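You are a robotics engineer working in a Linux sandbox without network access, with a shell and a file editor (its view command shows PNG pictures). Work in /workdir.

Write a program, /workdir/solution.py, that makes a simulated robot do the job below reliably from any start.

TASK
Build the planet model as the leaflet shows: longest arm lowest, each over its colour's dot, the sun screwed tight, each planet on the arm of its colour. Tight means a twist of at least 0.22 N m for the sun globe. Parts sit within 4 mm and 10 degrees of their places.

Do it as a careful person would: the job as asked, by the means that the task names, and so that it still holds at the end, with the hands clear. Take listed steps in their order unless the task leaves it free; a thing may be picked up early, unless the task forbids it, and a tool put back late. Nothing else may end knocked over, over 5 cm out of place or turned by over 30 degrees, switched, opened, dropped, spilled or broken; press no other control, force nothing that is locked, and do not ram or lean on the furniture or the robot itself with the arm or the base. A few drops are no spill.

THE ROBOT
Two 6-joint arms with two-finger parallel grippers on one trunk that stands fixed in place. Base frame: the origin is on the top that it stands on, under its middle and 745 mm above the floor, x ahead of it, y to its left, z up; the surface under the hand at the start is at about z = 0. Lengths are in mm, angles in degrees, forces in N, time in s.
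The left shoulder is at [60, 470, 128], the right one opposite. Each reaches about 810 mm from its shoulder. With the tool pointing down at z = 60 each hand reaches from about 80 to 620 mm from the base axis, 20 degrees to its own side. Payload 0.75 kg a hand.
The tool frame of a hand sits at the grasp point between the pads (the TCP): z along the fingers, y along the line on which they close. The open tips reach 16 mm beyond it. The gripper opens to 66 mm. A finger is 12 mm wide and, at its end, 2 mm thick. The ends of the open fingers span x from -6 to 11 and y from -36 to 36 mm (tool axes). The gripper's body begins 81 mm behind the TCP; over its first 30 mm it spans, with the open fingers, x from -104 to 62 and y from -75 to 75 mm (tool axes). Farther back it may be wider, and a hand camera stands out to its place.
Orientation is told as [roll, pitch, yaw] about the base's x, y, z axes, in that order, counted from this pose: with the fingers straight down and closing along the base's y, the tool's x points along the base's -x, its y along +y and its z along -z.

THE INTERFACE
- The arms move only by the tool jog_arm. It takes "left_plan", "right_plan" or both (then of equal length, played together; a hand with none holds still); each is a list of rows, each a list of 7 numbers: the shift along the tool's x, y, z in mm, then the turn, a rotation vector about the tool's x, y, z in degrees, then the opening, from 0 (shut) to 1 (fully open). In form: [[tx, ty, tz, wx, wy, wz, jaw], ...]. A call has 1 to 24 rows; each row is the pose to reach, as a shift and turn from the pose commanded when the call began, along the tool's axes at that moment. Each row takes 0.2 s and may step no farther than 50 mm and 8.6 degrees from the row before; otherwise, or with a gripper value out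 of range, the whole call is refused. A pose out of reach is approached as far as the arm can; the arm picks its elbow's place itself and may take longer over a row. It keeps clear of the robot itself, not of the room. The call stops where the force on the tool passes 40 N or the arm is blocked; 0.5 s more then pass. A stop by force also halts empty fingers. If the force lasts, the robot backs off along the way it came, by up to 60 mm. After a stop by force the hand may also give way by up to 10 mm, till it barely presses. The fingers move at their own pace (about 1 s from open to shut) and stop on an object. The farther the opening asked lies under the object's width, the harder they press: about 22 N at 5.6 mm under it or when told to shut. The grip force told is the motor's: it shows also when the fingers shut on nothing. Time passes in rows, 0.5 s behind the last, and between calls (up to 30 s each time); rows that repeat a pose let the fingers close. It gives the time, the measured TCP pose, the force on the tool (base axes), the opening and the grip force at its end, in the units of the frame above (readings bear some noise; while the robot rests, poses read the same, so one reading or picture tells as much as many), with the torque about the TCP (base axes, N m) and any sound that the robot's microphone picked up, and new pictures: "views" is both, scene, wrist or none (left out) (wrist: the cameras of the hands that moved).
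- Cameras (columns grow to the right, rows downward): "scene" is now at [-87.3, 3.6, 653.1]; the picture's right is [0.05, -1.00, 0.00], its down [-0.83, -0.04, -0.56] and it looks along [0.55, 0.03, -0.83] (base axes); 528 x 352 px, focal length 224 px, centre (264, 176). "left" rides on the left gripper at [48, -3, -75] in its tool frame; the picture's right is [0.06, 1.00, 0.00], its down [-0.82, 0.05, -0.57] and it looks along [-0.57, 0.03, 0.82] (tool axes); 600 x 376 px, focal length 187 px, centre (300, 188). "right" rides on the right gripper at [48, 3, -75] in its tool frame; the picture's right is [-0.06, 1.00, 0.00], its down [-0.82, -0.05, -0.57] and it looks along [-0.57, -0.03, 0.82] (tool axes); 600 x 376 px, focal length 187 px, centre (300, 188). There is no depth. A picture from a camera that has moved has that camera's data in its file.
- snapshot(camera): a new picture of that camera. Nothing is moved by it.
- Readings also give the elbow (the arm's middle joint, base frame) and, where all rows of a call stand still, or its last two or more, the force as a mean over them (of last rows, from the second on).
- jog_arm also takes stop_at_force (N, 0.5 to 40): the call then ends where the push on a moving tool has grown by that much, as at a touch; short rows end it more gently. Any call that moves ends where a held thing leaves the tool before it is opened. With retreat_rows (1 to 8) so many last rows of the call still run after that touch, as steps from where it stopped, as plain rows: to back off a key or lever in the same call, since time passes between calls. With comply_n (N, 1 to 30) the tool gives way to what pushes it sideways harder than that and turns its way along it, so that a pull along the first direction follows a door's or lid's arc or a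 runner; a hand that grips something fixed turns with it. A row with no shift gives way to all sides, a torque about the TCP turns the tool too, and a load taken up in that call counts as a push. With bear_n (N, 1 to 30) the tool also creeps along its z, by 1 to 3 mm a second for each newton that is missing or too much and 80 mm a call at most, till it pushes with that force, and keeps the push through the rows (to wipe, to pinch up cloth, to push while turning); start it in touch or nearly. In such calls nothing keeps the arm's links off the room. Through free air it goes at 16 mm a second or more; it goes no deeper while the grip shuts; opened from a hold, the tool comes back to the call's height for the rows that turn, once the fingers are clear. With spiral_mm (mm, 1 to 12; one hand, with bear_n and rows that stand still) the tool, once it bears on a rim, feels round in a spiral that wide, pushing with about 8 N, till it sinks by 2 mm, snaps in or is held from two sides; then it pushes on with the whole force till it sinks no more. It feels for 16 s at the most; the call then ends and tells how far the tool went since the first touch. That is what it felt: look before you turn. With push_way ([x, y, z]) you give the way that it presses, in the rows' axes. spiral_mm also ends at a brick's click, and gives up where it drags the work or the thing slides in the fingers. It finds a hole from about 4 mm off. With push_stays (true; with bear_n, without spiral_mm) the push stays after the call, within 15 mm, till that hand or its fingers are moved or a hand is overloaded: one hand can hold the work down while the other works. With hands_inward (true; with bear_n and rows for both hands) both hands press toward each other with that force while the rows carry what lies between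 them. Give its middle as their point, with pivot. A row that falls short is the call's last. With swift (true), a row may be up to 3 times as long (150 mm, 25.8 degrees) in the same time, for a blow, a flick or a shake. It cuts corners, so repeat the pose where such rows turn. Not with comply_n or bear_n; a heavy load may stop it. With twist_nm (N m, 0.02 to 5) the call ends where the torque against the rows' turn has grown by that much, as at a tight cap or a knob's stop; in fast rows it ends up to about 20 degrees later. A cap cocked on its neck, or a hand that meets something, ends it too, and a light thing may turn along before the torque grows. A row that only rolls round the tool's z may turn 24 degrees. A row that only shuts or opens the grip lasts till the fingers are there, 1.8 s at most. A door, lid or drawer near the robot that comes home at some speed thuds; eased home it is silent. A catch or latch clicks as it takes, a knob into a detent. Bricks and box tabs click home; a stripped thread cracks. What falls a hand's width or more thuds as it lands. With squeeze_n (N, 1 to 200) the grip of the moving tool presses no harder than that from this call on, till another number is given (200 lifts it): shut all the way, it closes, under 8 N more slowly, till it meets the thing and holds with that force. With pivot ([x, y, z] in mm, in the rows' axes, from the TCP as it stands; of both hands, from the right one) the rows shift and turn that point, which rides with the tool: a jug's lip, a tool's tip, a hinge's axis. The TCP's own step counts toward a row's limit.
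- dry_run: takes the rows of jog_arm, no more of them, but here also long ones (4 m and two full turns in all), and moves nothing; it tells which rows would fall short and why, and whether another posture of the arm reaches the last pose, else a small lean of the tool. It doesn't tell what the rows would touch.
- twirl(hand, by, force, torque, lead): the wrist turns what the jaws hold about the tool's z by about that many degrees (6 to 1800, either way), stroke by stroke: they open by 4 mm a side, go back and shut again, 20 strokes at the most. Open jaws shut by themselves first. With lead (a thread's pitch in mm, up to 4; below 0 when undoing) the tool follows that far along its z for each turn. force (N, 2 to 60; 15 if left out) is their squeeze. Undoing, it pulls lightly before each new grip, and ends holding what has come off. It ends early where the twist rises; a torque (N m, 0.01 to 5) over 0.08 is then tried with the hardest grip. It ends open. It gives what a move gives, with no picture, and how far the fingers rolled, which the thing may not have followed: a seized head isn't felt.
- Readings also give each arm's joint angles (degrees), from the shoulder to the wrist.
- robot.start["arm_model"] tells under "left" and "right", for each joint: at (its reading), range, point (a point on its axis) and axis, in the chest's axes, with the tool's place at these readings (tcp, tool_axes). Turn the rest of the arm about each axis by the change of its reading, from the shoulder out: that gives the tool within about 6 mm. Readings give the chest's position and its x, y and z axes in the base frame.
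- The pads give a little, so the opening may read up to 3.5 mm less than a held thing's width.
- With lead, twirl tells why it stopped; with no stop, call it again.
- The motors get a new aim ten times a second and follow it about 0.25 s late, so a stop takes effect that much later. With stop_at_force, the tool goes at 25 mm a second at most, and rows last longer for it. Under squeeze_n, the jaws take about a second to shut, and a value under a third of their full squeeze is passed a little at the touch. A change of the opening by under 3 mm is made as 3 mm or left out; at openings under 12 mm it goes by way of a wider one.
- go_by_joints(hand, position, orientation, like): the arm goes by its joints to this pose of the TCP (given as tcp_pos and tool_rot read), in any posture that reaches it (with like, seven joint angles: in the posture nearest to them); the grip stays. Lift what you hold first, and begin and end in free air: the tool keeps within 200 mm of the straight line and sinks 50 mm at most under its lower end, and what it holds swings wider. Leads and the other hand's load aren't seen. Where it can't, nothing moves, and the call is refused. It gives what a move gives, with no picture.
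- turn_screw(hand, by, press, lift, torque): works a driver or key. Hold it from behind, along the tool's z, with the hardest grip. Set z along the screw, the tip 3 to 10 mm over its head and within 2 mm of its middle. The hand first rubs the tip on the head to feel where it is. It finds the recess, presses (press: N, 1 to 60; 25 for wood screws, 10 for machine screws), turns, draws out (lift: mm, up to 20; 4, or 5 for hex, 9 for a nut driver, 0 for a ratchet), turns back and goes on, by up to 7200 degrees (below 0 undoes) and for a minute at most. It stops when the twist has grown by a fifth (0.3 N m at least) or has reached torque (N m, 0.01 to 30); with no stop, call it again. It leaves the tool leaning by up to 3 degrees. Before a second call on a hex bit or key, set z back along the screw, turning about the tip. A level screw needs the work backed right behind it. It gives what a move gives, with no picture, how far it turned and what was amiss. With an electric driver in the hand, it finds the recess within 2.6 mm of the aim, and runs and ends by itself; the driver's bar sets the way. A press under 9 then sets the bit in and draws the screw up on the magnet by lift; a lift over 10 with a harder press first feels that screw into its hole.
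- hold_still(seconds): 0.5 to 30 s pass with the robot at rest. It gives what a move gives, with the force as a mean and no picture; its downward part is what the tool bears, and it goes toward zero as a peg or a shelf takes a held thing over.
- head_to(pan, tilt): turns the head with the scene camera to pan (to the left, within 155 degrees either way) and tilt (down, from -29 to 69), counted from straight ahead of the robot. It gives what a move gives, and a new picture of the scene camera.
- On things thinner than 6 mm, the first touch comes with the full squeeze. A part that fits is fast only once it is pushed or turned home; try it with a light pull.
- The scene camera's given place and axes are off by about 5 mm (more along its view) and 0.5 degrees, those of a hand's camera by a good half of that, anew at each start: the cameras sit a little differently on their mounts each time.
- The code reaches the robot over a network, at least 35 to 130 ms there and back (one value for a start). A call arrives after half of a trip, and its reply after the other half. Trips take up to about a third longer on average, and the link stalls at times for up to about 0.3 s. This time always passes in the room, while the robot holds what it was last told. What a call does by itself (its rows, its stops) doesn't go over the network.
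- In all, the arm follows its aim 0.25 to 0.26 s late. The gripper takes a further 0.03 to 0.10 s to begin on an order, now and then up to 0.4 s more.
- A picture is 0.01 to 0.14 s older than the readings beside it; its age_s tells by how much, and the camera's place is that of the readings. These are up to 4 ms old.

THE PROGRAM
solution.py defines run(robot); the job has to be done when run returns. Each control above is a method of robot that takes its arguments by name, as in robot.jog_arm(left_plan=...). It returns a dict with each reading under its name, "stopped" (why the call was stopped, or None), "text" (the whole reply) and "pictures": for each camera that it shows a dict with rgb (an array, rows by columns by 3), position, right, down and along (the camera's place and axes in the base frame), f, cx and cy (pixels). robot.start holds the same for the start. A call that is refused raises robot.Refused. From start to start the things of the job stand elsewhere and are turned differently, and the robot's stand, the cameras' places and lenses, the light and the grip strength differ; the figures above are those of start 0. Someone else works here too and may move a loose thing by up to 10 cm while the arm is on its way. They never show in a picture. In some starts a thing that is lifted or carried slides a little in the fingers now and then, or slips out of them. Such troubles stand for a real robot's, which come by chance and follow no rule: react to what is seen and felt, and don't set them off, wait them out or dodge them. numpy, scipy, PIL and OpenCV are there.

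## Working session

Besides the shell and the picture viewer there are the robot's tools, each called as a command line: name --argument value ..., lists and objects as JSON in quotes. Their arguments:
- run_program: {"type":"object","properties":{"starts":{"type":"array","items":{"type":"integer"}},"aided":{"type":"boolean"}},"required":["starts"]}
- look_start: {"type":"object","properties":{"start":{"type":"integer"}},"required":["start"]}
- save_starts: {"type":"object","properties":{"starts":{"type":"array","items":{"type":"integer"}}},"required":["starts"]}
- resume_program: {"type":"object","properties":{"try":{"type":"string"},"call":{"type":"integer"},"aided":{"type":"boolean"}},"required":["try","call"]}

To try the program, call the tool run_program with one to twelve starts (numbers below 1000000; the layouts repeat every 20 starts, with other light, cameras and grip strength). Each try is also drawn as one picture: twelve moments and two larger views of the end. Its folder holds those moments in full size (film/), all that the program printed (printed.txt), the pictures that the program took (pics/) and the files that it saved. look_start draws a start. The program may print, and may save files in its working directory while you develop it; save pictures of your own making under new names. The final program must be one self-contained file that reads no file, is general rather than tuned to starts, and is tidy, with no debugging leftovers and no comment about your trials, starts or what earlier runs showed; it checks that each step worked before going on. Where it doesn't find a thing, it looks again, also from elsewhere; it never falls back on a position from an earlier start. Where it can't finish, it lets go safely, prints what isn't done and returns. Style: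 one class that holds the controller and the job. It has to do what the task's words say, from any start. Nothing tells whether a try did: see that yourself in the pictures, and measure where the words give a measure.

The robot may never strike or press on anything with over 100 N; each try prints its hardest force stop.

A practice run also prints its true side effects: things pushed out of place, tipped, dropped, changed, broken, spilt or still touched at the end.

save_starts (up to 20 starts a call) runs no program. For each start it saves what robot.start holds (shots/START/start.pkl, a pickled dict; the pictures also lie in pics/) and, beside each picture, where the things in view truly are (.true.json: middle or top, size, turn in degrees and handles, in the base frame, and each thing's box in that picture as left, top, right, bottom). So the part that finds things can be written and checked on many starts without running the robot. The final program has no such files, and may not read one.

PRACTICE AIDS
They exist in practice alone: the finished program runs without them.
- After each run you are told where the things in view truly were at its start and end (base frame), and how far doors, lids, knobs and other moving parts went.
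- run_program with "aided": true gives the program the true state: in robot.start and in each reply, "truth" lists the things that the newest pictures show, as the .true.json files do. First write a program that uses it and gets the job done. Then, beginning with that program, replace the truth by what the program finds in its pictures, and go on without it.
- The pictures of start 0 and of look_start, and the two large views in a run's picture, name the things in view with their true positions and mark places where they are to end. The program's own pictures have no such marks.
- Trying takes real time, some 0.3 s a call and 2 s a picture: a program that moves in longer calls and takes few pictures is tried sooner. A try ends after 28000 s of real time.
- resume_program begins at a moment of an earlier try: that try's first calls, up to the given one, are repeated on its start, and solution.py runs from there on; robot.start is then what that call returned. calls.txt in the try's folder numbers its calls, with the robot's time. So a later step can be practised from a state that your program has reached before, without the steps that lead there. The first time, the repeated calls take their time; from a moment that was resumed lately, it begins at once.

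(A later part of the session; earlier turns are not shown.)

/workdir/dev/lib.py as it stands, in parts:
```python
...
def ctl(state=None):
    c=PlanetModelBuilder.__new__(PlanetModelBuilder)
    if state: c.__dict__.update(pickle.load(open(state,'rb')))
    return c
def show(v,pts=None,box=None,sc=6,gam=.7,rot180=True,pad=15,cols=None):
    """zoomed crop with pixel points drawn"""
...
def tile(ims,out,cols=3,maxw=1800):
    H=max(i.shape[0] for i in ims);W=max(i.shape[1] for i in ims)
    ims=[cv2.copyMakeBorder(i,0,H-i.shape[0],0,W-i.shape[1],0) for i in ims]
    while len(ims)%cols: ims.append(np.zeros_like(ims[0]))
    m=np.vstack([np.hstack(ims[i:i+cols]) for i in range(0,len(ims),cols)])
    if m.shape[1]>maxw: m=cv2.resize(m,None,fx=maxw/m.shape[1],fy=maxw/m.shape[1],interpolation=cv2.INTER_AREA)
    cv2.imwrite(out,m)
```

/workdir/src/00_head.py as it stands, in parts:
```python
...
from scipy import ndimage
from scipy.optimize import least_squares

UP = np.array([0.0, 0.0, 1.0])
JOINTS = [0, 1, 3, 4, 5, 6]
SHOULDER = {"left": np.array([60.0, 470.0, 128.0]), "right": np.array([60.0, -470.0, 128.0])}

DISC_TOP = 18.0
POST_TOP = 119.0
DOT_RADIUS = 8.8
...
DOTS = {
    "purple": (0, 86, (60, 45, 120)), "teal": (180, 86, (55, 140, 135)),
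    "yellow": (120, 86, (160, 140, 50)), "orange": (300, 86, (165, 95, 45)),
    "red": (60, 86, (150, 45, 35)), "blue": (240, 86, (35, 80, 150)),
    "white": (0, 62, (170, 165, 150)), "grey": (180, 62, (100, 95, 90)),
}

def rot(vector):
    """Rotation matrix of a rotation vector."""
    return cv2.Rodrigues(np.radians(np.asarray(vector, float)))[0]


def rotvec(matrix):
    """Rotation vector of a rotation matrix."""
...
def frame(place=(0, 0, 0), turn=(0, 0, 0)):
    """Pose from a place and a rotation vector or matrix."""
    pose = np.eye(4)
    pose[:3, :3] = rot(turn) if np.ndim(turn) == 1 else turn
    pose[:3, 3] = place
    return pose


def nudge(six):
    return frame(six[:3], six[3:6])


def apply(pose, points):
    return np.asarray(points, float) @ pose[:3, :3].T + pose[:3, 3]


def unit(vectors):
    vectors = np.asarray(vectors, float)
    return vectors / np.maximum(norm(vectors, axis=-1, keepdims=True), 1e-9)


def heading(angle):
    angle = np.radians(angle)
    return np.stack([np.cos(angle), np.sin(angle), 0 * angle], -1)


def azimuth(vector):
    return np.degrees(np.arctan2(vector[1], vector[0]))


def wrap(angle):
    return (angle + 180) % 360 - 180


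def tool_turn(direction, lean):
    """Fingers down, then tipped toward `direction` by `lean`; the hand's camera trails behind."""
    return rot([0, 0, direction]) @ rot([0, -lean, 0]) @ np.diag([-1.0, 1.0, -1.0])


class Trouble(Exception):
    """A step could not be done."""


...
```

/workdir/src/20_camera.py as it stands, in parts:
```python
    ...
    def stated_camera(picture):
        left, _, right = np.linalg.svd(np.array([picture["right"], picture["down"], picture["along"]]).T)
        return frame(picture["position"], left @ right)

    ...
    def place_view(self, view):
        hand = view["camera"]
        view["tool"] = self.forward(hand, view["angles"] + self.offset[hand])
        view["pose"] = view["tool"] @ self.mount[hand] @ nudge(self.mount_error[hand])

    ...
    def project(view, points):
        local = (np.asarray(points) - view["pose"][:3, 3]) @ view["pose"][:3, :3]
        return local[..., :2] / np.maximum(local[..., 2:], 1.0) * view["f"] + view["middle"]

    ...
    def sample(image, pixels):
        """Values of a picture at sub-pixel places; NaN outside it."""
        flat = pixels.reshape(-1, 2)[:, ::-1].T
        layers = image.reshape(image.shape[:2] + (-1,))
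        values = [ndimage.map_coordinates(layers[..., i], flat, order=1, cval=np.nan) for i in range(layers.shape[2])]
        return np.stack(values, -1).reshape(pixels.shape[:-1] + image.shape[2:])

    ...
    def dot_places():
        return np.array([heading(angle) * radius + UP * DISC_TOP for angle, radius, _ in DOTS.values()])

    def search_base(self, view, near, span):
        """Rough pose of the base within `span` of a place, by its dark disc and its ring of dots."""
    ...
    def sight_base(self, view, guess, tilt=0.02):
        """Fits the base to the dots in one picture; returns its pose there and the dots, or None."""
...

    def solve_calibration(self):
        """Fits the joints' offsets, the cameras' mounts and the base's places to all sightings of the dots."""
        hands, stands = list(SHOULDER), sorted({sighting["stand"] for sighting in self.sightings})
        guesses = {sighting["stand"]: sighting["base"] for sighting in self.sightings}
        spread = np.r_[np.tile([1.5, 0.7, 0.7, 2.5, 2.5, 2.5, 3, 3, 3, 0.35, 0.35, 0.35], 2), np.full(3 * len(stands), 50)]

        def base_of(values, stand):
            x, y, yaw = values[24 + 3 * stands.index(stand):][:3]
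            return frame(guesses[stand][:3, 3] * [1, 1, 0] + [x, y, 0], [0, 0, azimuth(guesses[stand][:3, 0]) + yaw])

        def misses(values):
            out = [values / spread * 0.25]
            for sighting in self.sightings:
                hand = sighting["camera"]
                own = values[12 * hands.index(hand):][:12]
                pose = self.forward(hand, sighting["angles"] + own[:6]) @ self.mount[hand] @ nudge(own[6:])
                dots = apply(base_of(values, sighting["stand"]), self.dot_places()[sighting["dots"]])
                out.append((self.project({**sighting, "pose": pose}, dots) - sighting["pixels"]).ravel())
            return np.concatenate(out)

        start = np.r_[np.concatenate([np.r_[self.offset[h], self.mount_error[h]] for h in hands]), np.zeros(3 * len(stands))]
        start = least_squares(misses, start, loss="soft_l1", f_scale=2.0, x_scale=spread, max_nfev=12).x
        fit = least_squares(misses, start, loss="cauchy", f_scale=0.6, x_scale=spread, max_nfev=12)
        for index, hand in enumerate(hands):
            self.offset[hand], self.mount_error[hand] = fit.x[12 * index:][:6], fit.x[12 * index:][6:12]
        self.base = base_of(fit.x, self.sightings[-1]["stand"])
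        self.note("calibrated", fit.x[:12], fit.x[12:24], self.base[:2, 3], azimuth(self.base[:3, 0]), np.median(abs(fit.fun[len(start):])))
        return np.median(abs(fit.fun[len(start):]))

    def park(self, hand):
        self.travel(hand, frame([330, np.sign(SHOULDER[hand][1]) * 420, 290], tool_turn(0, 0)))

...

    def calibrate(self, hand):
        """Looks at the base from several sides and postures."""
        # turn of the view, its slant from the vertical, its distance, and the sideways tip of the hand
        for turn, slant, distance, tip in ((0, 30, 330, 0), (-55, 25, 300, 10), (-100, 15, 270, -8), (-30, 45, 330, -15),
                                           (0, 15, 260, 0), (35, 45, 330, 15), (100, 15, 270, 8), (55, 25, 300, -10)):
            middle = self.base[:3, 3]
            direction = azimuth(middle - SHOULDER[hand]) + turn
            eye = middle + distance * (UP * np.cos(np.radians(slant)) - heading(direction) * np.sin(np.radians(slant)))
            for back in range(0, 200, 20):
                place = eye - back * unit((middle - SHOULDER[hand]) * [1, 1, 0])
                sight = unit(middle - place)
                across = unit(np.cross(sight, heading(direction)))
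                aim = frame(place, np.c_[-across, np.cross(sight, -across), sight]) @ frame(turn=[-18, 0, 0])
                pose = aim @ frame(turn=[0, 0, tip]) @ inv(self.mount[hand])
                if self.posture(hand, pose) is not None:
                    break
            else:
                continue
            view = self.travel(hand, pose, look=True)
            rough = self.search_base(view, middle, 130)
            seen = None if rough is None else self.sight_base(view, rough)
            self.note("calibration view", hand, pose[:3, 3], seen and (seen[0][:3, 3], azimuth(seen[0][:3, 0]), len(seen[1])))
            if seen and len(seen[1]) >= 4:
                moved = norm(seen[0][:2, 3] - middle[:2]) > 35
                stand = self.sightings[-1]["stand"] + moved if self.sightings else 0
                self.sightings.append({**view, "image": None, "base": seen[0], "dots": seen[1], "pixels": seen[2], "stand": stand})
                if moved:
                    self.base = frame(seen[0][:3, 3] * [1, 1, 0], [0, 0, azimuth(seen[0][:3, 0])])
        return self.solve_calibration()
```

View /workdir/tmp/m1.png

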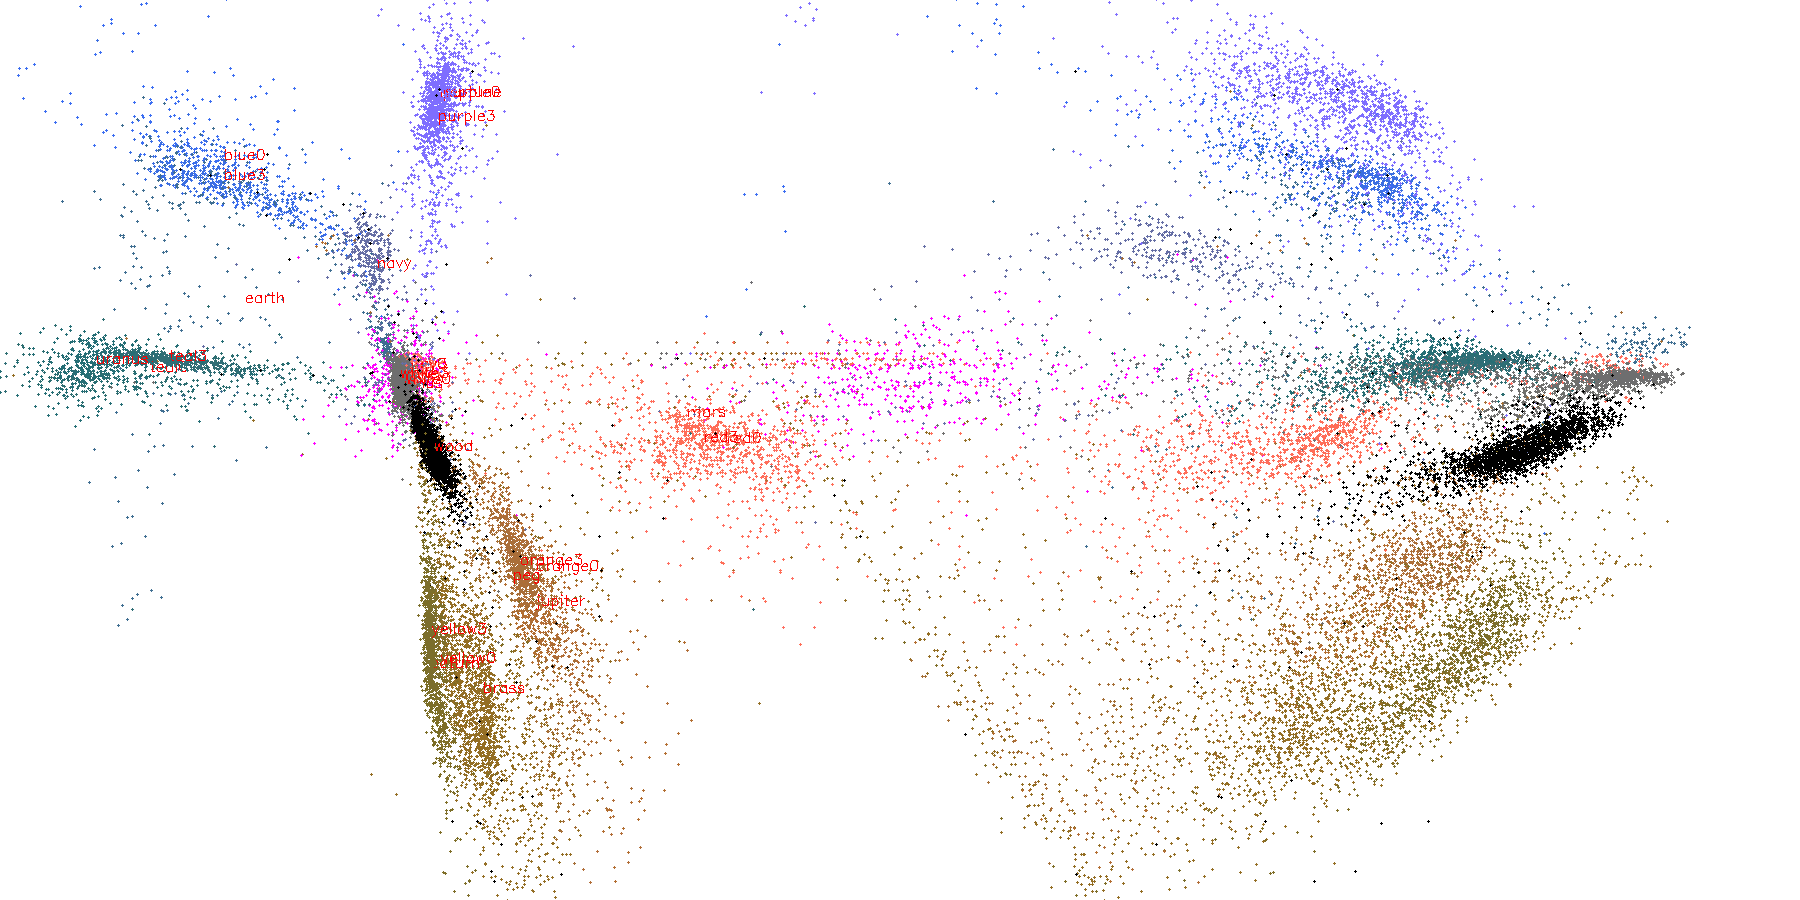

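```bash
cd /workdir && python3 - <<'E'
import re
s=open('src/00_head.py').read()
s=s.replace('''

def rot(vector):''','''
# colour: (distance from the hub to the cup, height of the cup's rim), lowest arm first
ARMS = {"purple": (156, 94.8), "teal": (140, 83.6), "yellow": (124, 72.5), "orange": (108, 61.3),
        "red": (92, 50.2), "blue": (79, 39.0), "white": (66, 27.9), "grey": (53, 16.7)}
HUB_RADIUS, HUB_HEIGHT = 13.9, 11.0
CUP_RADIUS, CUP_HEIGHT = 5.75, 14.0
# colour: radius
GLOBES = {"purple": 13.4, "teal": 13.9, "yellow": 16.4, "orange": 19.5, "red": 8.9, "blue": 11.4, "white": 11.0,
          "grey": 7.5, "sun": 22.0}
PEG_LENGTH, NECK_LENGTH, RING_RADIUS = 12.0, 14.0, 27.0
# material: (hue, its spread, least saturation), with the disc's white dot as neutral
HUES = {"purple": (82, 11, 0.55), "teal": (178, 16, 0.35), "yellow": (-83.5, 5, 0.55), "orange": (-56, 8, 0.55),
        "red": (-11, 15, 0.5), "blue": (130, 16, 0.5), "brass": (-72, 17, 0.65), "sun": (-76, 7, 1.45)}


def rot(vector):''',1)
s=s.replace('''class Trouble(Exception):''','''def soft(value, width):
    """A smooth step from 0 to 1 at value 0."""
    return 0.5 + 0.5 * np.tanh(value / width)


def across(direction):
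    """Two unit vectors at right angles to a direction, or to each of many."""
    first = unit(np.cross(direction, [0.36, 0.48, -0.8]) + 1e-7)
    return np.stack([first, unit(np.cross(direction, first))], -2)


def upright(axis):
    """The smallest turn that takes the vertical to this axis."""
    pivot = np.cross(UP, axis) + [1e-9, 0, 0]
    return rot(unit(pivot) * np.degrees(np.arctan2(norm(pivot), axis[2])))


def tilt(pose):
    return np.degrees(np.arccos(np.clip(pose[2, 2], -1, 1)))


def circle(radius, height=0.0, count=24):
    return heading(np.arange(count) * 360 / count) * radius + UP * height


def solids_of(part):
    """A part as convex solids (material, corners, radius of a ball); an earlier one hides a later one.

    An arm's origin is under its hub, with x toward its cup. A globe's is its centre, with its peg down.
    """
    kind, colour = part

    def rod(material, radius, low, high, x=0.0, count=24):
        return material, np.vstack([circle(radius, low, count), circle(radius, high, count)]) + [x, 0, 0], 0

    if kind == "arm":
        reach, height = ARMS[colour]
        bar = np.array([[x, y, z] for x in (10, reach + 3.7) for y in (-3.6, 3.6) for z in (0, 3)])
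        return [rod(colour, CUP_RADIUS, height - CUP_HEIGHT, height, reach), rod("brass", 2, 3, height - 13, reach, 12),
                rod("brass", HUB_RADIUS, 0, HUB_HEIGHT, count=36), (colour, bar, 0)]
    radius = GLOBES[colour]
    ball = (colour, np.zeros((1, 3)), radius)
    if colour == "sun":
        return [ball, rod("sun", 10, -radius - NECK_LENGTH, 0)]
    tip = -radius - PEG_LENGTH
    peg = ("brass", np.vstack([circle(3, -radius), circle(3, tip + 1), circle(2.2, tip)]), 0)
    if colour != "yellow":
        return [ball, peg]
    dome = [circle(radius * np.cos(angle), radius * np.sin(angle), 36) for angle in np.radians(np.arange(3, 90, 8))]
    return [(colour, np.vstack(dome), 0), rod(None, RING_RADIUS, -0.8, 0.8, count=36), ball, peg]


class Trouble(Exception):''',1)
open('src/00_head.py','w').write(s)
E
cat > src/10_motion.py <<'E'
    def __init__(self, robot):
        self.robot = robot
        self.reading = robot.start
        self.chain, self.mount, self.first_angles, self.errors, self.white = {}, {}, {}, {}, {}
        self.command, self.jaw, self.drag = {}, {}, {}
        self.base = None
        self.things, self.done = {}, []
        for hand in SHOULDER:
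            model = robot.start["arm_model"][hand]
            chest = np.array([0.0, 0.0, SHOULDER[hand][2]])
            axes = unit(np.array(model["axis"])[JOINTS])
            left, _, right = np.linalg.svd(np.array(model["tool_axes"]).T)
            tool = frame(model["tcp"] + chest, left @ right)
            self.chain[hand] = (np.array(model["at"])[JOINTS], np.array(model["point"])[JOINTS] + chest,
                                axes, tool, np.array(model["range"])[JOINTS])
            self.mount[hand] = inv(tool) @ self.stated_camera(robot.start["pictures"][hand])
            # the joints' offsets (6), the arm's shift (3) and the camera's offset on its mount (6)
            self.errors[hand] = np.zeros(15)
            self.first_angles[hand] = self.command[hand] = self.joints(hand)
            self.jaw[hand] = 1.0
            self.drag[hand] = np.zeros((2, 6))

    # ------------------------------------------------------------------ kinematics

    def forward(self, hand, angles, jacobian=False):
        """Tool pose as the robot reckons it and, if asked, its change per degree of each joint."""
        rest, points, axes, tool, _ = self.chain[hand]
        pose, lines = np.eye(4), []
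        for point, axis, angle in zip(points, axes, angles - rest):
            lines.append((pose[:3, :3] @ point + pose[:3, 3], pose[:3, :3] @ axis))
            turn = rot(axis * angle)
            pose = pose @ frame(point - turn @ point, turn)
        pose = pose @ tool
        if not jacobian:
            return pose
        points, axes = np.array(lines).transpose(1, 0, 2)
        return pose, np.vstack([np.radians(np.cross(axes, pose[:3, 3] - points)).T, axes.T])

    def inverse(self, hand, pose, seed):
        """Joint angles near `seed` for which the robot reckons this pose; None if there are none."""
        angles = np.array(seed, float)
        for _ in range(25):
            now, jacobian = self.forward(hand, angles, True)
            error = np.r_[pose[:3, 3] - now[:3, 3], rotvec(pose[:3, :3] @ now[:3, :3].T)]
            if abs(error).max() < 1e-3:
                return angles
            step = np.linalg.lstsq(jacobian, error, rcond=1e-6)[0]
            angles += step * min(1.0, 30 / abs(step).max())
        return None

    def true_pose(self, hand, angles, errors=None):
        """Where the tool truly is at these joint readings."""
        errors = self.errors[hand] if errors is None else errors
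        return frame(errors[6:9]) @ self.forward(hand, angles + errors[:6])

    def true_angles(self, hand, pose, seed):
        """Joint readings near `seed` at which the tool truly has this pose, or None."""
        errors = self.errors[hand]
        angles = self.inverse(hand, frame(-errors[6:9]) @ pose, seed + errors[:6])
        return None if angles is None else angles - errors[:6]

    def posture(self, hand, pose, margin=6.0):
        """Joint readings for a true pose, elbow up and clear of the limits; None if it is out of reach."""
        wrist = pose[:3, 3] - 200 * pose[:3, 2] - SHOULDER[hand]
        if not (150 < norm(wrist[:2]) and 215 < norm(wrist) < 601 - 2 * margin):
            return None
        axes, limits = self.chain[hand][2], self.chain[hand][4]
        seed = np.array([azimuth(wrist) * axes[0, 2], 0, 90, 0, 80, 0])
        straight, jacobian = self.forward(hand, seed, True)
        left = straight[:3, :3].T @ pose[:3, :3]
        seed[5] = np.degrees(np.arctan2(left[1, 0] - left[0, 1], left[0, 0] + left[1, 1])) * (jacobian[3:, 5] @ straight[:3, 2])
        angles = self.true_angles(hand, pose, seed)
        if angles is None:
            return None
        angles = wrap(angles)
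        inside = (angles > limits[:, 0] + margin) & (angles < limits[:, 1] - margin)
        return angles if inside.all() and angles[4] > 12 and abs(angles[3]) < 75 else None

    def joints(self, hand):
        """Joint readings, refined by the finer reading of the tool's pose."""
        roll, pitch, yaw = self.reading[hand + "_tool_rot"]
        turn = rot([0, 0, yaw]) @ rot([0, pitch, 0]) @ rot([roll, 0, 0]) @ tool_turn(0, 0)
        coarse = np.array(self.reading[hand + "_joint angles"])[JOINTS]
        fine = self.inverse(hand, frame(self.reading[hand + "_tcp_pos"], turn), coarse)
        return coarse if fine is None else fine

    def tool(self, hand):
        return self.true_pose(hand, self.joints(hand))

    # ------------------------------------------------------------------ motion

    def dead_band(self, hand, angles):
        """How far a joint's command must lead it to move it down (first row) or up (second row)."""
        pose, jacobian = self.forward(hand, angles, True)
        weight = -np.degrees(jacobian[2] + np.cross(jacobian[3:].T, np.radians(-120 * pose[:3, 2]))[:, 2]) / 1000
        low = [-0.19, min(-5.1 * weight[1], -0.5), -0.9, -0.17 - 5 * weight[3], -0.3, -0.25]
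        high = [0.16, -0.15, 0.05, 0.17 - 5 * weight[3], 0.28, 0.25]
        return np.array([low, high]) + self.drag[hand]

    def send(self, hand, commands, look=False, **options):
        """Plays a list of joint commands as rows of jog_arm."""
        rows, last = [], self.command[hand]
        for angles in commands:
            step = inv(self.forward(hand, last)) @ self.forward(hand, angles)
            count = int(max(norm(step[:3, 3]) / 44, norm(rotvec(step)) / 7.8)) + 1
            rows += [last + (angles - last) * (i + 1) / count for i in range(count)]
            last = angles
        while rows:
            size = -(-len(rows) // -(-len(rows) // 22))
            batch, rows = rows[:size], rows[size:]
            origin = inv(self.forward(hand, self.command[hand]))
            steps = [origin @ self.forward(hand, angles) for angles in batch]
            plan = [[*map(float, step[:3, 3]), *map(float, rotvec(step)), float(self.jaw[hand])] for step in steps]
            views = "wrist" if look and not rows else "none"
            self.reading = self.robot.jog_arm(**{hand + "_plan": plan}, views=views, **options)
            self.command[hand] = batch[-1]
            if self.reading["stopped"]:
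                self.after_stop(hand)
                return None
        return self.view(hand) if look else None

    def after_stop(self, hand):
        """After a stop the robot holds the hand about where it stands."""
        self.note("stopped", hand, self.reading["stopped"])
        angles = self.joints(hand)
        self.command[hand] = angles + self.dead_band(hand, angles).mean(0)

    def follow(self, hand, path, look=False, rest=0, **options):
        """Takes the joints along a path, leading each one by its friction in the way that it goes."""
        now = self.joints(hand)
        lead, commands = self.command[hand] - now, []
        for index, angles in enumerate(path):
            low, high = self.dead_band(hand, angles)
            change = angles - now
            moving = abs(change) > 0.015
            before, lead = lead, np.where(moving, np.where(change > 0, high, low), np.clip(lead, low + 0.05, high - 0.05))
            if index == 0 and abs(lead - before).max() > 0.7:
                commands += [now + before + (lead - before) * share for share in (0.45, 0.8)]
            now = np.where(moving, angles, now)
            commands.append(now + lead)
        return self.send(hand, commands + commands[-1:] * rest, look, **options)

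    def travel(self, hand, pose, look=False):
        """Goes to a pose by the joints, through free air."""
        goal, now = self.posture(hand, pose, 2.0), self.joints(hand)
        if goal is None:
            raise Trouble(f"the {hand} hand can't reach {np.round(pose[:3, 3])}")
        way = np.array([self.forward(hand, now + (goal - now) * share)[:3, 3] for share in np.linspace(0, 1, 6)])
        turn = norm(rotvec(inv(self.forward(hand, now)) @ self.forward(hand, goal)))
        count = int(max(norm(np.diff(way, axis=0), axis=1).sum() / 32, abs(goal - now).max() / 7, turn / 6.5)) + 1
        shares = np.r_[np.linspace(0, 1, count + 1)[1:-1], 1 - 0.4 / count, 1 - 0.1 / count, 1]
        return self.follow(hand, [now + (goal - now) * share for share in shares], look, rest=1)

    def glide(self, hand, pose, step=10.0, look=False, **options):
        """Goes to a pose in a straight line, `step` mm a row."""
        start, angles = self.tool(hand), self.joints(hand)
        shift, turn = pose[:3, 3] - start[:3, 3], rotvec(pose[:3, :3] @ start[:3, :3].T)
        count = int(max(norm(shift) / step, norm(turn) / min(6, step))) + 1
        shares = np.linspace(0, 1, count + 1)[1:]
        if norm(shift) / count > 3:
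            shares = np.r_[shares[:-1], 1 - 0.4 / count, 1 - 0.12 / count, 1]
        path = []
        for share in shares:
            angles = self.true_angles(hand, frame(start[:3, 3] + shift * share, rot(turn * share) @ start[:3, :3]), angles)
            if angles is None:
                raise Trouble(f"the {hand} hand can't reach {np.round(pose[:3, 3])}")
            path.append(angles)
        return self.follow(hand, path, look, **options)

    def point_jacobian(self, hand, point):
        """Change of a point of the tool, and of the tool's turn, per degree of each joint."""
        tool, jacobian = self.forward(hand, self.joints(hand) + self.errors[hand][:6], True)
        jacobian[:3] += np.radians(np.cross(jacobian[3:].T, tool[:3, :3] @ np.asarray(point, float))).T
        return jacobian

    def settle(self, hand, pose, point=(0, 0, 0), within=0.35, height=1.5, turn=1.0, tries=6):
        """Creeps until a point of the tool lies where `pose` puts it; returns what is left, level."""
        scale = np.array([1 / within, 1 / within, 1 / height, 1 / turn, 1 / turn, 1 / turn])
        for attempt in range(tries + 1):
            now, tool = self.joints(hand), self.tool(hand)
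            error = np.r_[apply(pose, point) - apply(tool, point), rotvec(pose[:3, :3] @ tool[:3, :3].T)]
            if attempt == tries or max(norm((error * scale)[:2]), abs(error * scale)[2:].max()) < 1:
                break
            jacobian = self.point_jacobian(hand, point) * scale[:, None]
            best = (np.inf, None)
            for free in np.array(np.meshgrid(*[[False, True]] * 6)).reshape(6, -1).T[1:]:
                change = np.zeros(6)
                change[free] = np.linalg.lstsq(jacobian[:, free], error * scale, rcond=None)[0]
                scatter = (norm(jacobian, axis=0) * JOINT_SCATTER)[free]
                cost = norm(jacobian @ change - error * scale) ** 2 + 0.4 * norm(scatter) ** 2
                best = min(best, (cost, change), key=lambda pair: pair[0])
            self.follow(hand, [now + best[1]])
            self.learn_drag(hand, now, best[1])
        return norm(error[:2])

    def learn_drag(self, hand, before, wanted):
        """Corrects the dead band by what a small free move of the joints fell short or overshot."""
        missed = wanted - (self.joints(hand) - before)
        for joint in np.nonzero(abs(wanted) > 0.015)[0]:
            side = int(wanted[joint] > 0)
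            self.drag[hand][side, joint] += np.clip(0.5 * missed[joint], -0.1, 0.1)
        self.drag[hand] = np.clip(self.drag[hand], -0.4, 0.4)

    def sink(self, hand, depth, point=(0, 0, 0), step=1.0, **options):
        """Lowers a point of the tool by the shoulder alone, which leaves it in line; returns its height."""
        now, slope = self.joints(hand), self.point_jacobian(hand, point)[2, 1]
        count = int(abs(depth) / step) + 1
        self.follow(hand, [now - np.eye(6)[1] * depth / slope * share for share in np.linspace(0, 1, count + 1)[1:]], **options)
        return apply(self.tool(hand), point)[2]

    def grip(self, hand, opening, look=False, **options):
        """Sets the fingers' opening in mm and returns what they reached."""
        self.jaw[hand] = float(np.clip(opening / 66, 0, 1))
        self.send(hand, [self.command[hand]] * 2, look, **options)
        return self.reading[hand + "_gripper_width"]

    def note(self, *words):
        pass

E
python3 - <<'E'
s=open('/workdir/src/00_head.py').read()
s=s.replace('JOINTS = [0, 1, 3, 4, 5, 6]\n','JOINTS = [0, 1, 3, 4, 5, 6]\n# how far each joint misses its aim when it is nudged\nJOINT_SCATTER = np.array([0.06, 0.12, 0.15, 0.1, 0.12, 0.12])\n')
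open('/workdir/src/00_head.py','w').write(s)
s=open('/workdir/src/20_camera.py').read()
s=s.replace('''        view["tool"] = self.forward(hand, view["angles"] + self.offset[hand])
        view["pose"] = view["tool"] @ self.mount[hand] @ nudge(self.mount_error[hand])''','''        view["tool"] = self.true_pose(hand, view["angles"])
        view["pose"] = view["tool"] @ self.mount[hand] @ nudge(self.errors[hand][9:])''')
a=s.index('    def solve_calibration'); b=s.index('    def park')
s=s[:a]+'''    def solve_calibration(self, hand, sightings):
        """Fits the arm's errors and the base's places to sightings of the dots; returns cost, errors and last place."""
        guesses = {sighting["stand"]: sighting["base"] for sighting in sightings}
        spread = np.r_[0.6, 0.6, 0.6, 3, 3, 3, 15, 15, 15, 3, 3, 4, 0.35, 0.35, 0.35, np.full(3 * len(guesses), 80)]
        first = self.forward(hand, self.first_angles[hand])

        def base_of(values, stand):
            x, y, yaw = values[15 + 3 * stand:][:3]
            return frame(guesses[stand][:3, 3] * [1, 1, 0] + [x, y, 0], [0, 0, azimuth(guesses[stand][:3, 0]) + yaw])

        def misses(values):
            out = [values / spread, (self.true_pose(hand, self.first_angles[hand], values) - first)[:3, 3] / 3]
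            for sighting in sightings:
                pose = self.true_pose(hand, sighting["angles"], values) @ self.mount[hand] @ nudge(values[9:15])
                dots = apply(base_of(values, sighting["stand"]), self.dot_places()[sighting["dots"]])
                out.append((self.project({**sighting, "pose": pose}, dots) - sighting["pixels"]).ravel() / 0.2)
            return np.concatenate(out)

        start = np.r_[self.errors[hand], np.zeros(3 * len(guesses))]
        fit = least_squares(misses, least_squares(misses, start, x_scale=spread, max_nfev=6).x,
                            loss="soft_l1", f_scale=2.0, x_scale=spread, max_nfev=8)
        return 2 * fit.cost, fit.x[:15], base_of(fit.x, sightings[-1]["stand"])

'''+s[b:]
a=s.index('    def calibrate(')
s=s[:a]+'''    def calibrate(self, hand):
        """Looks at the base from several sides and postures to learn where the hand and its camera truly are."""
        sightings, cost = [], 0.0
        # turn of the view, its slant from the vertical, its distance, and the sideways tip of the hand
        for turn, slant, distance, tip in ((0, 30, 330, 0), (-55, 25, 300, 10), (-100, 15, 270, -8), (-30, 45, 330, -15),
                                           (0, 15, 260, 0), (35, 45, 330, 15), (100, 15, 270, 8), (55, 25, 300, -10)):
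            middle = self.base[:3, 3]
            direction = azimuth(middle - SHOULDER[hand]) + turn
            eye = middle + distance * (UP * np.cos(np.radians(slant)) - heading(direction) * np.sin(np.radians(slant)))
            for back in range(0, 200, 20):
                place = eye - back * unit((middle - SHOULDER[hand]) * [1, 1, 0])
                sight = unit(middle - place)
                side = unit(np.cross(sight, heading(direction)))
                aim = frame(place, np.c_[-side, np.cross(sight, -side), sight]) @ frame(turn=[-18, 0, 0])
                pose = aim @ frame(turn=[0, 0, tip]) @ inv(self.mount[hand])
                if self.posture(hand, pose) is not None:
                    break
            else:
                continue
            view = self.travel(hand, pose, look=True)
            sightings, cost = self.add_sighting(view, sightings, cost)
        if len(sightings) < 4:
            raise Trouble(f"the {hand} camera doesn't see the base")
        self.white[hand] = np.nanmedian([sighting["white"] for sighting in sightings], 0)

    def add_sighting(self, view, sightings, cost):
        """Takes a picture of the base into the calibration, allowing that the base may have been moved."""
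        hand, rough = view["camera"], self.search_base(view, self.base[:3, 3], 140)
        seen = None if rough is None else self.sight_base(view, rough)
        if not seen or len(seen[1]) < 4:
            self.note("no sighting", hand)
            return sightings, cost
        colours = dict(zip(seen[1], self.sample(cv2.blur(view["image"], (3, 3)), seen[2])))
        new = {**view, "image": None, "base": seen[0], "dots": seen[1], "pixels": seen[2],
               "white": colours.get(list(DOTS).index("white"), np.full(3, np.nan))}
        stand = sightings[-1]["stand"] if sightings else 0
        choices = [sightings + [{**new, "stand": stand}]]
        fits = [self.solve_calibration(hand, choices[0])]
        if sightings and fits[0][0] > cost + 80:
            choices.append(sightings + [{**new, "stand": stand + 1}])
            fits.append(self.solve_calibration(hand, choices[1]))
        pick = int(len(fits) > 1 and fits[1][0] < fits[0][0] - 60)
        cost, self.errors[hand], self.base = fits[pick]
        self.note("sighting", hand, len(seen[1]), [round(fit[0]) for fit in fits], self.base[:2, 3], self.errors[hand])
        return choices[pick], cost

'''
open('/workdir/src/20_camera.py','w').write(s)
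E
cat > src/30_parts.py <<'E'
    # ------------------------------------------------------------------ finding the parts

    def prepare(self, view):
        """Adds to a hand's picture its colour measures and the mask of what the fingers leave free."""
        if "free" in view:
            return
        light = (cv2.GaussianBlur(view["image"], (0, 0), 0.5) + 6) / np.float32(self.white[view["camera"]] + 6)
        logs = np.log(light)
        view["measures"] = logs.mean(2), logs[..., 0] - logs[..., 1], logs[..., 2] - logs[..., 1]
        view["opponent"] = light @ np.float32([[1, 0.5, 0.2], [-1, 0.5, 0.2], [0, -1, 0.2]])
        view["tones"], view["free"] = {}, np.ones(light.shape[:2], np.float32)
        for side in (-1, 1):
            for piece in (FINGER[:2], FINGER[1:]):
                corners = [[x, side * (view["width"] / 2 + y), z] for z, *spans in piece for x in spans[:2] for y in spans[2:]]
                hull = cv2.convexHull(np.float32(self.project(view, apply(view["tool"], corners))))
                cv2.fillConvexPoly(view["free"], np.int32(hull), 0.0)
        view["free"] = cv2.erode(view["free"], np.ones((5, 5)), borderValue=0)

    def tone(self, view, material):
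        """For each pixel, how well its colour suits a material, from 0 to 1."""
        self.prepare(view)
        if material not in view["tones"]:
            bright, red, blue = view["measures"]
            strength = np.hypot(red, blue)
            if material in HUES:
                hue, spread, least = HUES[material]
                off = wrap(np.degrees(np.arctan2(blue, red)) - hue) / spread
                tone = np.exp(-0.25 * off ** 4 / (1 + 0.25 * off ** 2)) * soft(strength - least, 0.12) * soft(bright + 2.1, 0.2)
            else:
                paler = blue - 0.35 * bright
                wood = np.float32((abs(paler + 0.16) < 0.13) & (bright > -0.9) & (red > 0.03) & (red < 0.25))
                paler -= (cv2.blur(paler * wood, (41, 41)) - 0.16 * 0.05) / (cv2.blur(wood, (41, 41)) + 0.05)
                tone = soft(0.19 - strength, 0.04) * (soft(bright + 0.5, 0.12) * soft(paler - 0.07, 0.03) if material == "white"
                                                      else soft(-0.3 - bright, 0.1) * soft(bright + 1.6, 0.2) * soft(paler - 0.2, 0.06))
            view["tones"][material] = np.float32(tone)
        return view["tones"][material]

    def probe(self, view, material, points):
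        """How well the picture suits a material at these points of the room, and whether it shows them."""
        tone = self.tone(view, material)
        pixels = np.nan_to_num(self.project(view, points))
        column, row = (np.clip(pixels[..., i] + 0.5, 0, tone.shape[1 - i] - 1).astype(int) for i in (0, 1))
        return tone[row, column], view["free"][row, column]

    def evidence(self, views, groups):
        """Mean support for each of many guesses; a group is (material, points by guess, weight)."""
        score = 0.0
        for material, points, weight in groups:
            total = count = 0.0
            for view in views:
                places = points(view) if callable(points) else points
                tone, shown = self.probe(view, material, places)
                shown = shown * np.minimum(260 / norm(places[:, :1] - view["pose"][:3, 3], axis=2), 1.3) ** 3
                total, count = total + (tone * shown).mean(1), count + shown.mean(1)
            score = score + weight * total / (count + 0.12)
        return score

    def ball_evidence(self, views, material, radius, centres, inner=(0.45, 0.78)):
        def rings(shares):
            flat = np.vstack([circle(share * radius, 0, 8) for share in shares])[:, :2]
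            return lambda view: centres[:, None] + flat @ across(centres - view["pose"][:3, 3])

        return self.evidence(views, [(material, rings(inner), 1.0), (material, rings([1.15 + 2 / radius]), -1.0)])

    def arm_evidence(self, views, colour, turns, middles):
        """Support for an arm with these turns and these middles of its hub."""
        reach, height = ARMS[colour]
        line = np.linspace([19, 0, 2], [reach - 4, 0, 2], 9)
        cup = [[reach, 0, height - 3], [reach, 0, height - 10]]
        hub = np.vstack([circle(10.5, HUB_HEIGHT - 1, 7), circle(10.5, 4, 3)])
        beside = np.vstack([line[1::2] + [0, 9, 5], line[1::2] - [0, 9, -5], [[reach + 13, 0, 2]]])
        groups = [(colour, line, 0.45), (colour, cup, 0.2), ("brass", hub, 0.35), (colour, beside, -0.3),
                  ("brass", circle(22, 5, 8)[1:], -0.2)]
        return self.evidence(views, [(material, middles[:, None] + (np.array(points) - UP * HUB_HEIGHT / 2) @ turns.transpose(0, 2, 1), weight)
                                     for material, points, weight in groups])

    def peaks(self, views, material, radius, heights, near, count):
        """The likeliest centres of round things of a material, near a place or on the whole table."""
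        (x0, y0), (x1, y1) = ((50, -640), (570, 640)) if near is None else (near[:2] - 25, near[:2] + 25)
        grid = np.stack(np.meshgrid(np.arange(x0, x1, 4.0), np.arange(y0, y1, 4.0), heights), -1).reshape(-1, 3)
        grid = grid[self.evidence(views, [(material, grid[:, None] + circle(0.7 * radius, 0, 2), 1.0)]) > 0.2]
        scores, found = self.ball_evidence(views, material, radius, grid), []
        while len(found) < count and len(grid) and scores.max() > 0.1:
            found.append(grid[scores.argmax()])
            far = norm(grid[:, :2] - found[-1][:2], axis=1) > 1.5 * radius
            grid, scores = grid[far], scores[far]
        return found

    @staticmethod
    def climb(score, start, spread, rounds=5):
        """Improves a guess by random trials that close in on it; returns it with its score."""
        random, best = np.random.default_rng(0), np.array(start, float)
        for index in range(rounds):
            trials = best + random.normal(size=(160, len(best))) * spread * 0.65 ** index
            trials[0] = best
            best = trials[np.argsort(-score(trials))[:6]].mean(0)
        return best, float(score(best[None])[0])

    def search_arm(self, views, colour, hubs):
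        """Rough pose and score of an arm whose hub is at one of these places, lying flat, aslant or on its side."""
        def score(guesses):
            turns = Rotation.from_euler("ZYX", guesses[:, 3:], degrees=True).as_matrix()
            aslant = np.minimum(abs(guesses[:, 4]) + abs(guesses[:, 5]), 20)
            return self.arm_evidence(views, colour, turns, guesses[:, :3]) - 0.002 * aslant

        lies = [(z, pitch, 0) for z in (6, 13.5) for pitch in (-20, -10, 0, 10, 20)] + [(z, 0, roll) for z in (14, 22) for roll in (-90, 90)]
        guesses = np.array([[*hub[:2], z, yaw, pitch, roll] for hub in hubs for z, pitch, roll in lies for yaw in range(0, 360, 3)])
        if not len(guesses):
            return None, 0.0
        scores, results = score(guesses), []
        for _ in range(4):
            guess = guesses[scores.argmax()]
            results.append(self.climb(score, guess, [2, 2, 2.5, 1.5, 3, 4]))
            scores[(norm(guesses[:, :2] - guess[:2], axis=1) < 10) & (abs(wrap(guesses[:, 3] - guess[3])) < 10)
                   & (guesses[:, 5] == guess[5])] = -1
        best, value = max(results, key=lambda result: result[1])
        return frame(best[:3], Rotation.from_euler("ZYX", best[3:], degrees=True).as_matrix()) @ frame(-UP * HUB_HEIGHT / 2), value

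    def search_ball(self, views, colour, near=None):
        """Rough centre and score of a globe."""
        radius = GLOBES[colour]
        centres = self.peaks(views, colour, radius, radius + np.array([0, 4, 8, 12, 17, 22]), near, 4)
        results = [self.climb(lambda trials: self.ball_evidence(views, colour, radius, trials), centre, [2, 2, 2.5]) for centre in centres]
        return max(results, key=lambda result: result[1], default=(None, 0.0))

    def search_peg(self, views, colour, centre, expected=UP, floor=-2.0):
        """The axis of a globe, from its peg to its top, and how clearly the peg shows."""
        radius = GLOBES[colour]
        material, length = ("sun", NECK_LENGTH) if colour == "sun" else ("brass", PEG_LENGTH)
        index = np.arange(3000)
        rise = 1 - (2 * index + 1) / len(index)
        axes = np.vstack([expected, heading(index * 137.508) * np.sqrt(1 - rise ** 2)[:, None] + UP * rise[:, None]])
        axes = axes[centre[2] - axes[:, 2] * (radius + length) > floor]
        points = centre - axes[:, None] * (radius + np.array([2.5, 5, 7.5, length - 2, length + 4]))[:, None]
        score = np.zeros(len(axes))
        for view in views:
            sight = centre - view["pose"][:3, 3]
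            depth = (points - centre) @ unit(sight)
            aside = norm(points - centre - depth[..., None] * unit(sight), axis=2) * norm(sight) / (norm(sight) + depth)
            open_view = (aside > radius + 1) | ((depth < 0) & (colour not in ("sun", "yellow", "orange")))
            tone, shown = self.probe(view, material, points)
            score += (open_view * shown * (tone - [0.3, 0.3, 0.3, 0.3, 0])) @ [1, 1, 1, 1, -1] * min(200 / norm(sight), 1.3) ** 2
        best = np.argmax(score + 0.6 * axes @ expected)
        return axes[best], score[best]

    def outline(self, view, solids, pose):
        """Points on the visible outline of each solid, with the outward directions in the picture."""
        eye, hulls = apply(inv(pose), view["pose"][:3, 3]), []
        for material, corners, radius in solids:
            if radius:
                share = (radius / norm(corners[0] - eye)) ** 2
                corners = corners[0] + (eye - corners[0]) * share + circle(radius * np.sqrt(abs(1 - share)), 0, 48)[:, :2] @ across(corners[0] - eye)
            if apply(inv(view["pose"]) @ pose, corners)[:, 2].min() < 25:
                continue
            pixels = self.project(view, apply(pose, corners))
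            order = cv2.convexHull(np.float32(pixels), returnPoints=False).ravel()
            corners, pixels = corners[np.r_[order, order[0]]], pixels[np.r_[order, order[0]]]
            normals = unit(np.diff(pixels, axis=0))[:, ::-1] * [1, -1]
            run = np.r_[0, np.cumsum(norm(np.diff(pixels, axis=0), axis=1))]
            at = np.interp(np.arange(0.7, run[-1], 1.5), run, np.arange(len(run)))
            side = at.astype(int)
            points = corners[side] + (corners[side + 1] - corners[side]) * (at - side)[:, None]
            seen, shown = self.project(view, apply(pose, points)), np.ones(len(points), bool)
            for places, outward in hulls:
                shown &= (seen @ outward.T - (places * outward).sum(1)).max(1) > 1.2
            hulls.append((pixels[:-1], normals))
            if material and shown.any():
                yield material, points[shown], normals[side][shown]

    def find_edges(self, view, material, pixels, normals, reach):
        """How far outward from each pixel the material's edge lies, how sure that is, and whether it is in view."""
        steps = np.arange(-reach - 1.5, reach + 1.6, 0.5)
        lines = pixels[:, None] + steps[:, None] * normals[:, None]
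        tone, colour = self.sample(self.tone(view, material), lines), self.sample(view["opponent"], lines)
        slope = np.nan_to_num(norm(colour[:, 3:-1] - colour[:, 1:-3], axis=2))
        fall = np.nan_to_num(tone[:, :-6] - tone[:, 6:])
        peak = (slope[:, 1:-1] >= slope[:, :-2]) & (slope[:, 1:-1] >= slope[:, 2:])
        sure = peak * np.minimum(slope[:, 1:-1] / 0.06, 1) * np.clip(fall / 0.35, 0, 1)
        best, every = (sure * np.sqrt(slope[:, 1:-1]) * np.exp(-0.5 * (steps[3:-3] / reach) ** 2)).argmax(1), np.arange(len(pixels))
        before, here, after = (slope[every, best + i] for i in range(3))
        offsets = steps[3:-3][best] + np.clip(0.25 * (before - after) / (before - 2 * here + after - 1e-9), -0.25, 0.25)
        shown = self.sample(view["free"], pixels) > 0.9
        return offsets, sure[every, best] * shown, shown

    def fit(self, views, solids, pose, spread, reaches=(3.0, 2.0, 1.5, 1.5)):
        """Fits a part's outline to the edges in the pictures; returns its pose and the share of the outline found."""
        six, stiff, support = np.zeros(6), 1 / np.array(spread, float) ** 2, 0.0
        for reach in reaches:
            rows = []
            for view in views:
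                for material, points, normals in self.outline(view, solids, pose @ nudge(six)):
                    pixels = self.project(view, apply(pose @ nudge(six), points))
                    slopes = [((self.project(view, apply(pose @ nudge(six + step), points)) - pixels) * normals).sum(1) / 0.05
                              for step in np.eye(6) * 0.05]
                    offsets, sure, shown = self.find_edges(view, material, pixels, normals, reach)
                    rows.append(np.c_[np.array(slopes).T, offsets, sure * min(1, 6 / np.sqrt(shown.sum() + 1)), sure, shown])
            if not rows:
                break
            rows, step = np.vstack(rows), np.zeros(6)
            slopes, offsets, weights, sure, shown = rows[:, :6], *rows[:, 6:].T
            for _ in range(6):
                trust = weights / (1 + ((offsets - slopes @ step) / (0.25 * reach)) ** 2) / 0.7 ** 2
                step = np.linalg.solve(slopes.T @ (slopes * trust[:, None]) + np.diag(stiff), slopes.T @ (trust * offsets) - stiff * six)
            six += step
            support = ((abs(offsets - slopes @ step) < 1) & (sure > 0.3)).sum() / (shown.sum() + 10)
        return pose @ nudge(six), support

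    def locate(self, part, views, near=None):
        """Pose of a loose part in these pictures, near a place or anywhere on the table; None if it doesn't show."""
        kind, colour = part
        solids = solids_of(part)
        if kind == "arm":
            pose, score = self.search_arm(views, colour, self.peaks(views, "brass", HUB_RADIUS, [8, 16], near, 14 if near is None else 2))
            if score < 0.4:
                return None, score, 0
            pose, support = self.fit(views, solids, pose, [3, 3, 3, 5, 5, 3])
            return pose, score, support
        centre, score = self.search_ball(views, colour, near)
        if score < 0.3:
            return None, score, 0
        if colour != "yellow":
            centre = self.fit(views, solids[:1], frame(centre), [3, 3, 3, 0.01, 0.01, 0.01])[0][:3, 3]
        axis, clear = self.search_peg(views, colour, centre)
        pose, support = self.fit(views, solids, frame(centre, upright(axis)), [2, 2, 2, 6, 6, 0.01])
        return pose, score, support

E
python3 - <<'E'
s=open('/workdir/src/00_head.py').read()
s=s.replace('from scipy.optimize import least_squares\n','from scipy.optimize import least_squares\nfrom scipy.spatial.transform import Rotation\n')
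s=s.replace('\nDISC_TOP = 18.0','''# sections of a finger in the tool's axes: z, from x, to x, from y, to y (y from the pad outward)
FINGER = [(16, -4, 4, 0, 3), (-48, -26, 28, 2, 26), (-81, -21, 21, 2, 27)]

DISC_TOP = 18.0''')
open('/workdir/src/00_head.py','w').write(s)
E
cat > tmp/p1.py <<'E'
import sys,time; sys.path.insert(0,'/workdir/dev')
from lib import *
PL=dict(neptune='purple',uranus='teal',saturn='yellow',jupiter='orange',mars='red',earth='blue',venus='white',mercury='grey',sun='sun')
def part_of(t):
    n=t['name'].split()[0]
    return ('arm',n) if n in ARMS else ('globe',PL[n]) if n in PL else None
def centre_of(part,P):
    """the middle of the bounding box, as the truth tells it"""
    if part[0]=='arm': r,H=ARMS[part[1]]; return apply(P,[(r+5.75-12.1)/2,0,H/2])
    return apply(P,[0,0,-6])
def load(s):
    D=pickle.load(open(f'/workdir/data/s{s}.pkl','rb')); c=ctl(); c.white={h:np.nanmedian(D[h]['dots'],0)[6] for h in SHOULDER}
    for h in SHOULDER:
        for v in D[h]['survey']+D[h]['hover']: v['image']=np.float32(v['image'])
    return c,D
def draw(c,v,part,P): return np.vstack([np.zeros((0,2))]+[c.project(v,apply(P,p)) for _,p,_ in c.outline(v,solids_of(part),P)])
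if __name__=='__main__':
  for s in map(int,sys.argv[2:]):
    c,D=load(s); h=sys.argv[1]; V=D[h]['survey']; T={part_of(t):t for t in D['truth']}; t0=time.time(); o=[]; found={}
    for part in ([('arm',k) for k in ARMS] if h=='left' else [('globe',k) for k in GLOBES]):
        P,sc,su=c.locate(part,V); t=T.get(part)
        if P is None: o.append(f'{part[1][:3]} NONE {sc:.2f}'); continue
        found[part]=P
        if t: e=norm(centre_of(part,P)-t['centre']); o.append(f"{part[1][:3]} {sc:.2f}/{su:.2f} e{e:.1f}"+(f" t{tilt(P):.0f}/{t['tilt']}" if abs(tilt(P)-t['tilt'])>3 or t['tilt'] else ''))
        else: o.append(f"{part[1][:3]} {sc:.2f}/{su:.2f} {np.round(P[:3,3])} t{tilt(P):.0f}")
    print(s,f'{time.time()-t0:.0f}s',' | '.join(o))
  ims=[]
  for v in V:
    w={**v,'image':v['image']*(.6+.4*v['free'][...,None])+40*(1-v['free'][...,None])}; ims.append(show(w,[draw(c,v,p,P)[::2] for p,P in found.items()],box=[0,0,600,376],sc=1.5))
  tile(ims,'/workdir/tmp/m1.png',2)
E
python3 tmp/p1.py left 0 10 2
```

```text
0 5s pur 0.93/0.85 e1.0 | tea 0.91/0.81 e1.6 | yel 0.94/0.85 e1.1 | ora 0.93/0.91 e1.2 | red 0.76/0.70 e1.6 | blu 0.68/0.69 e1.3 | whi 0.84/0.79 e2.0 | gre 0.69/0.59 e1.6
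10 5s pur 0.94/0.90 e0.9 | tea 0.80/0.91 e1.2 t88/89 | yel 0.94/0.91 e0.9 | ora 0.92/0.94 e1.8 | red 0.82/0.83 e1.3 | blu 0.78/0.77 e1.4 | whi 0.77/0.81 e0.7 | gre 0.86/0.81 e1.1
2 5s pur 0.95/0.85 e2.5 | tea 0.93/0.88 e2.6 | yel 0.91/0.89 e1.6 | ora 0.93/0.90 e2.3 | red 0.86/0.78 e2.5 t9/9 | blu 0.81/0.77 e2.9 t14/14 | whi 0.74/0.68 e2.9 | gre 0.82/0.79 e2.8
```

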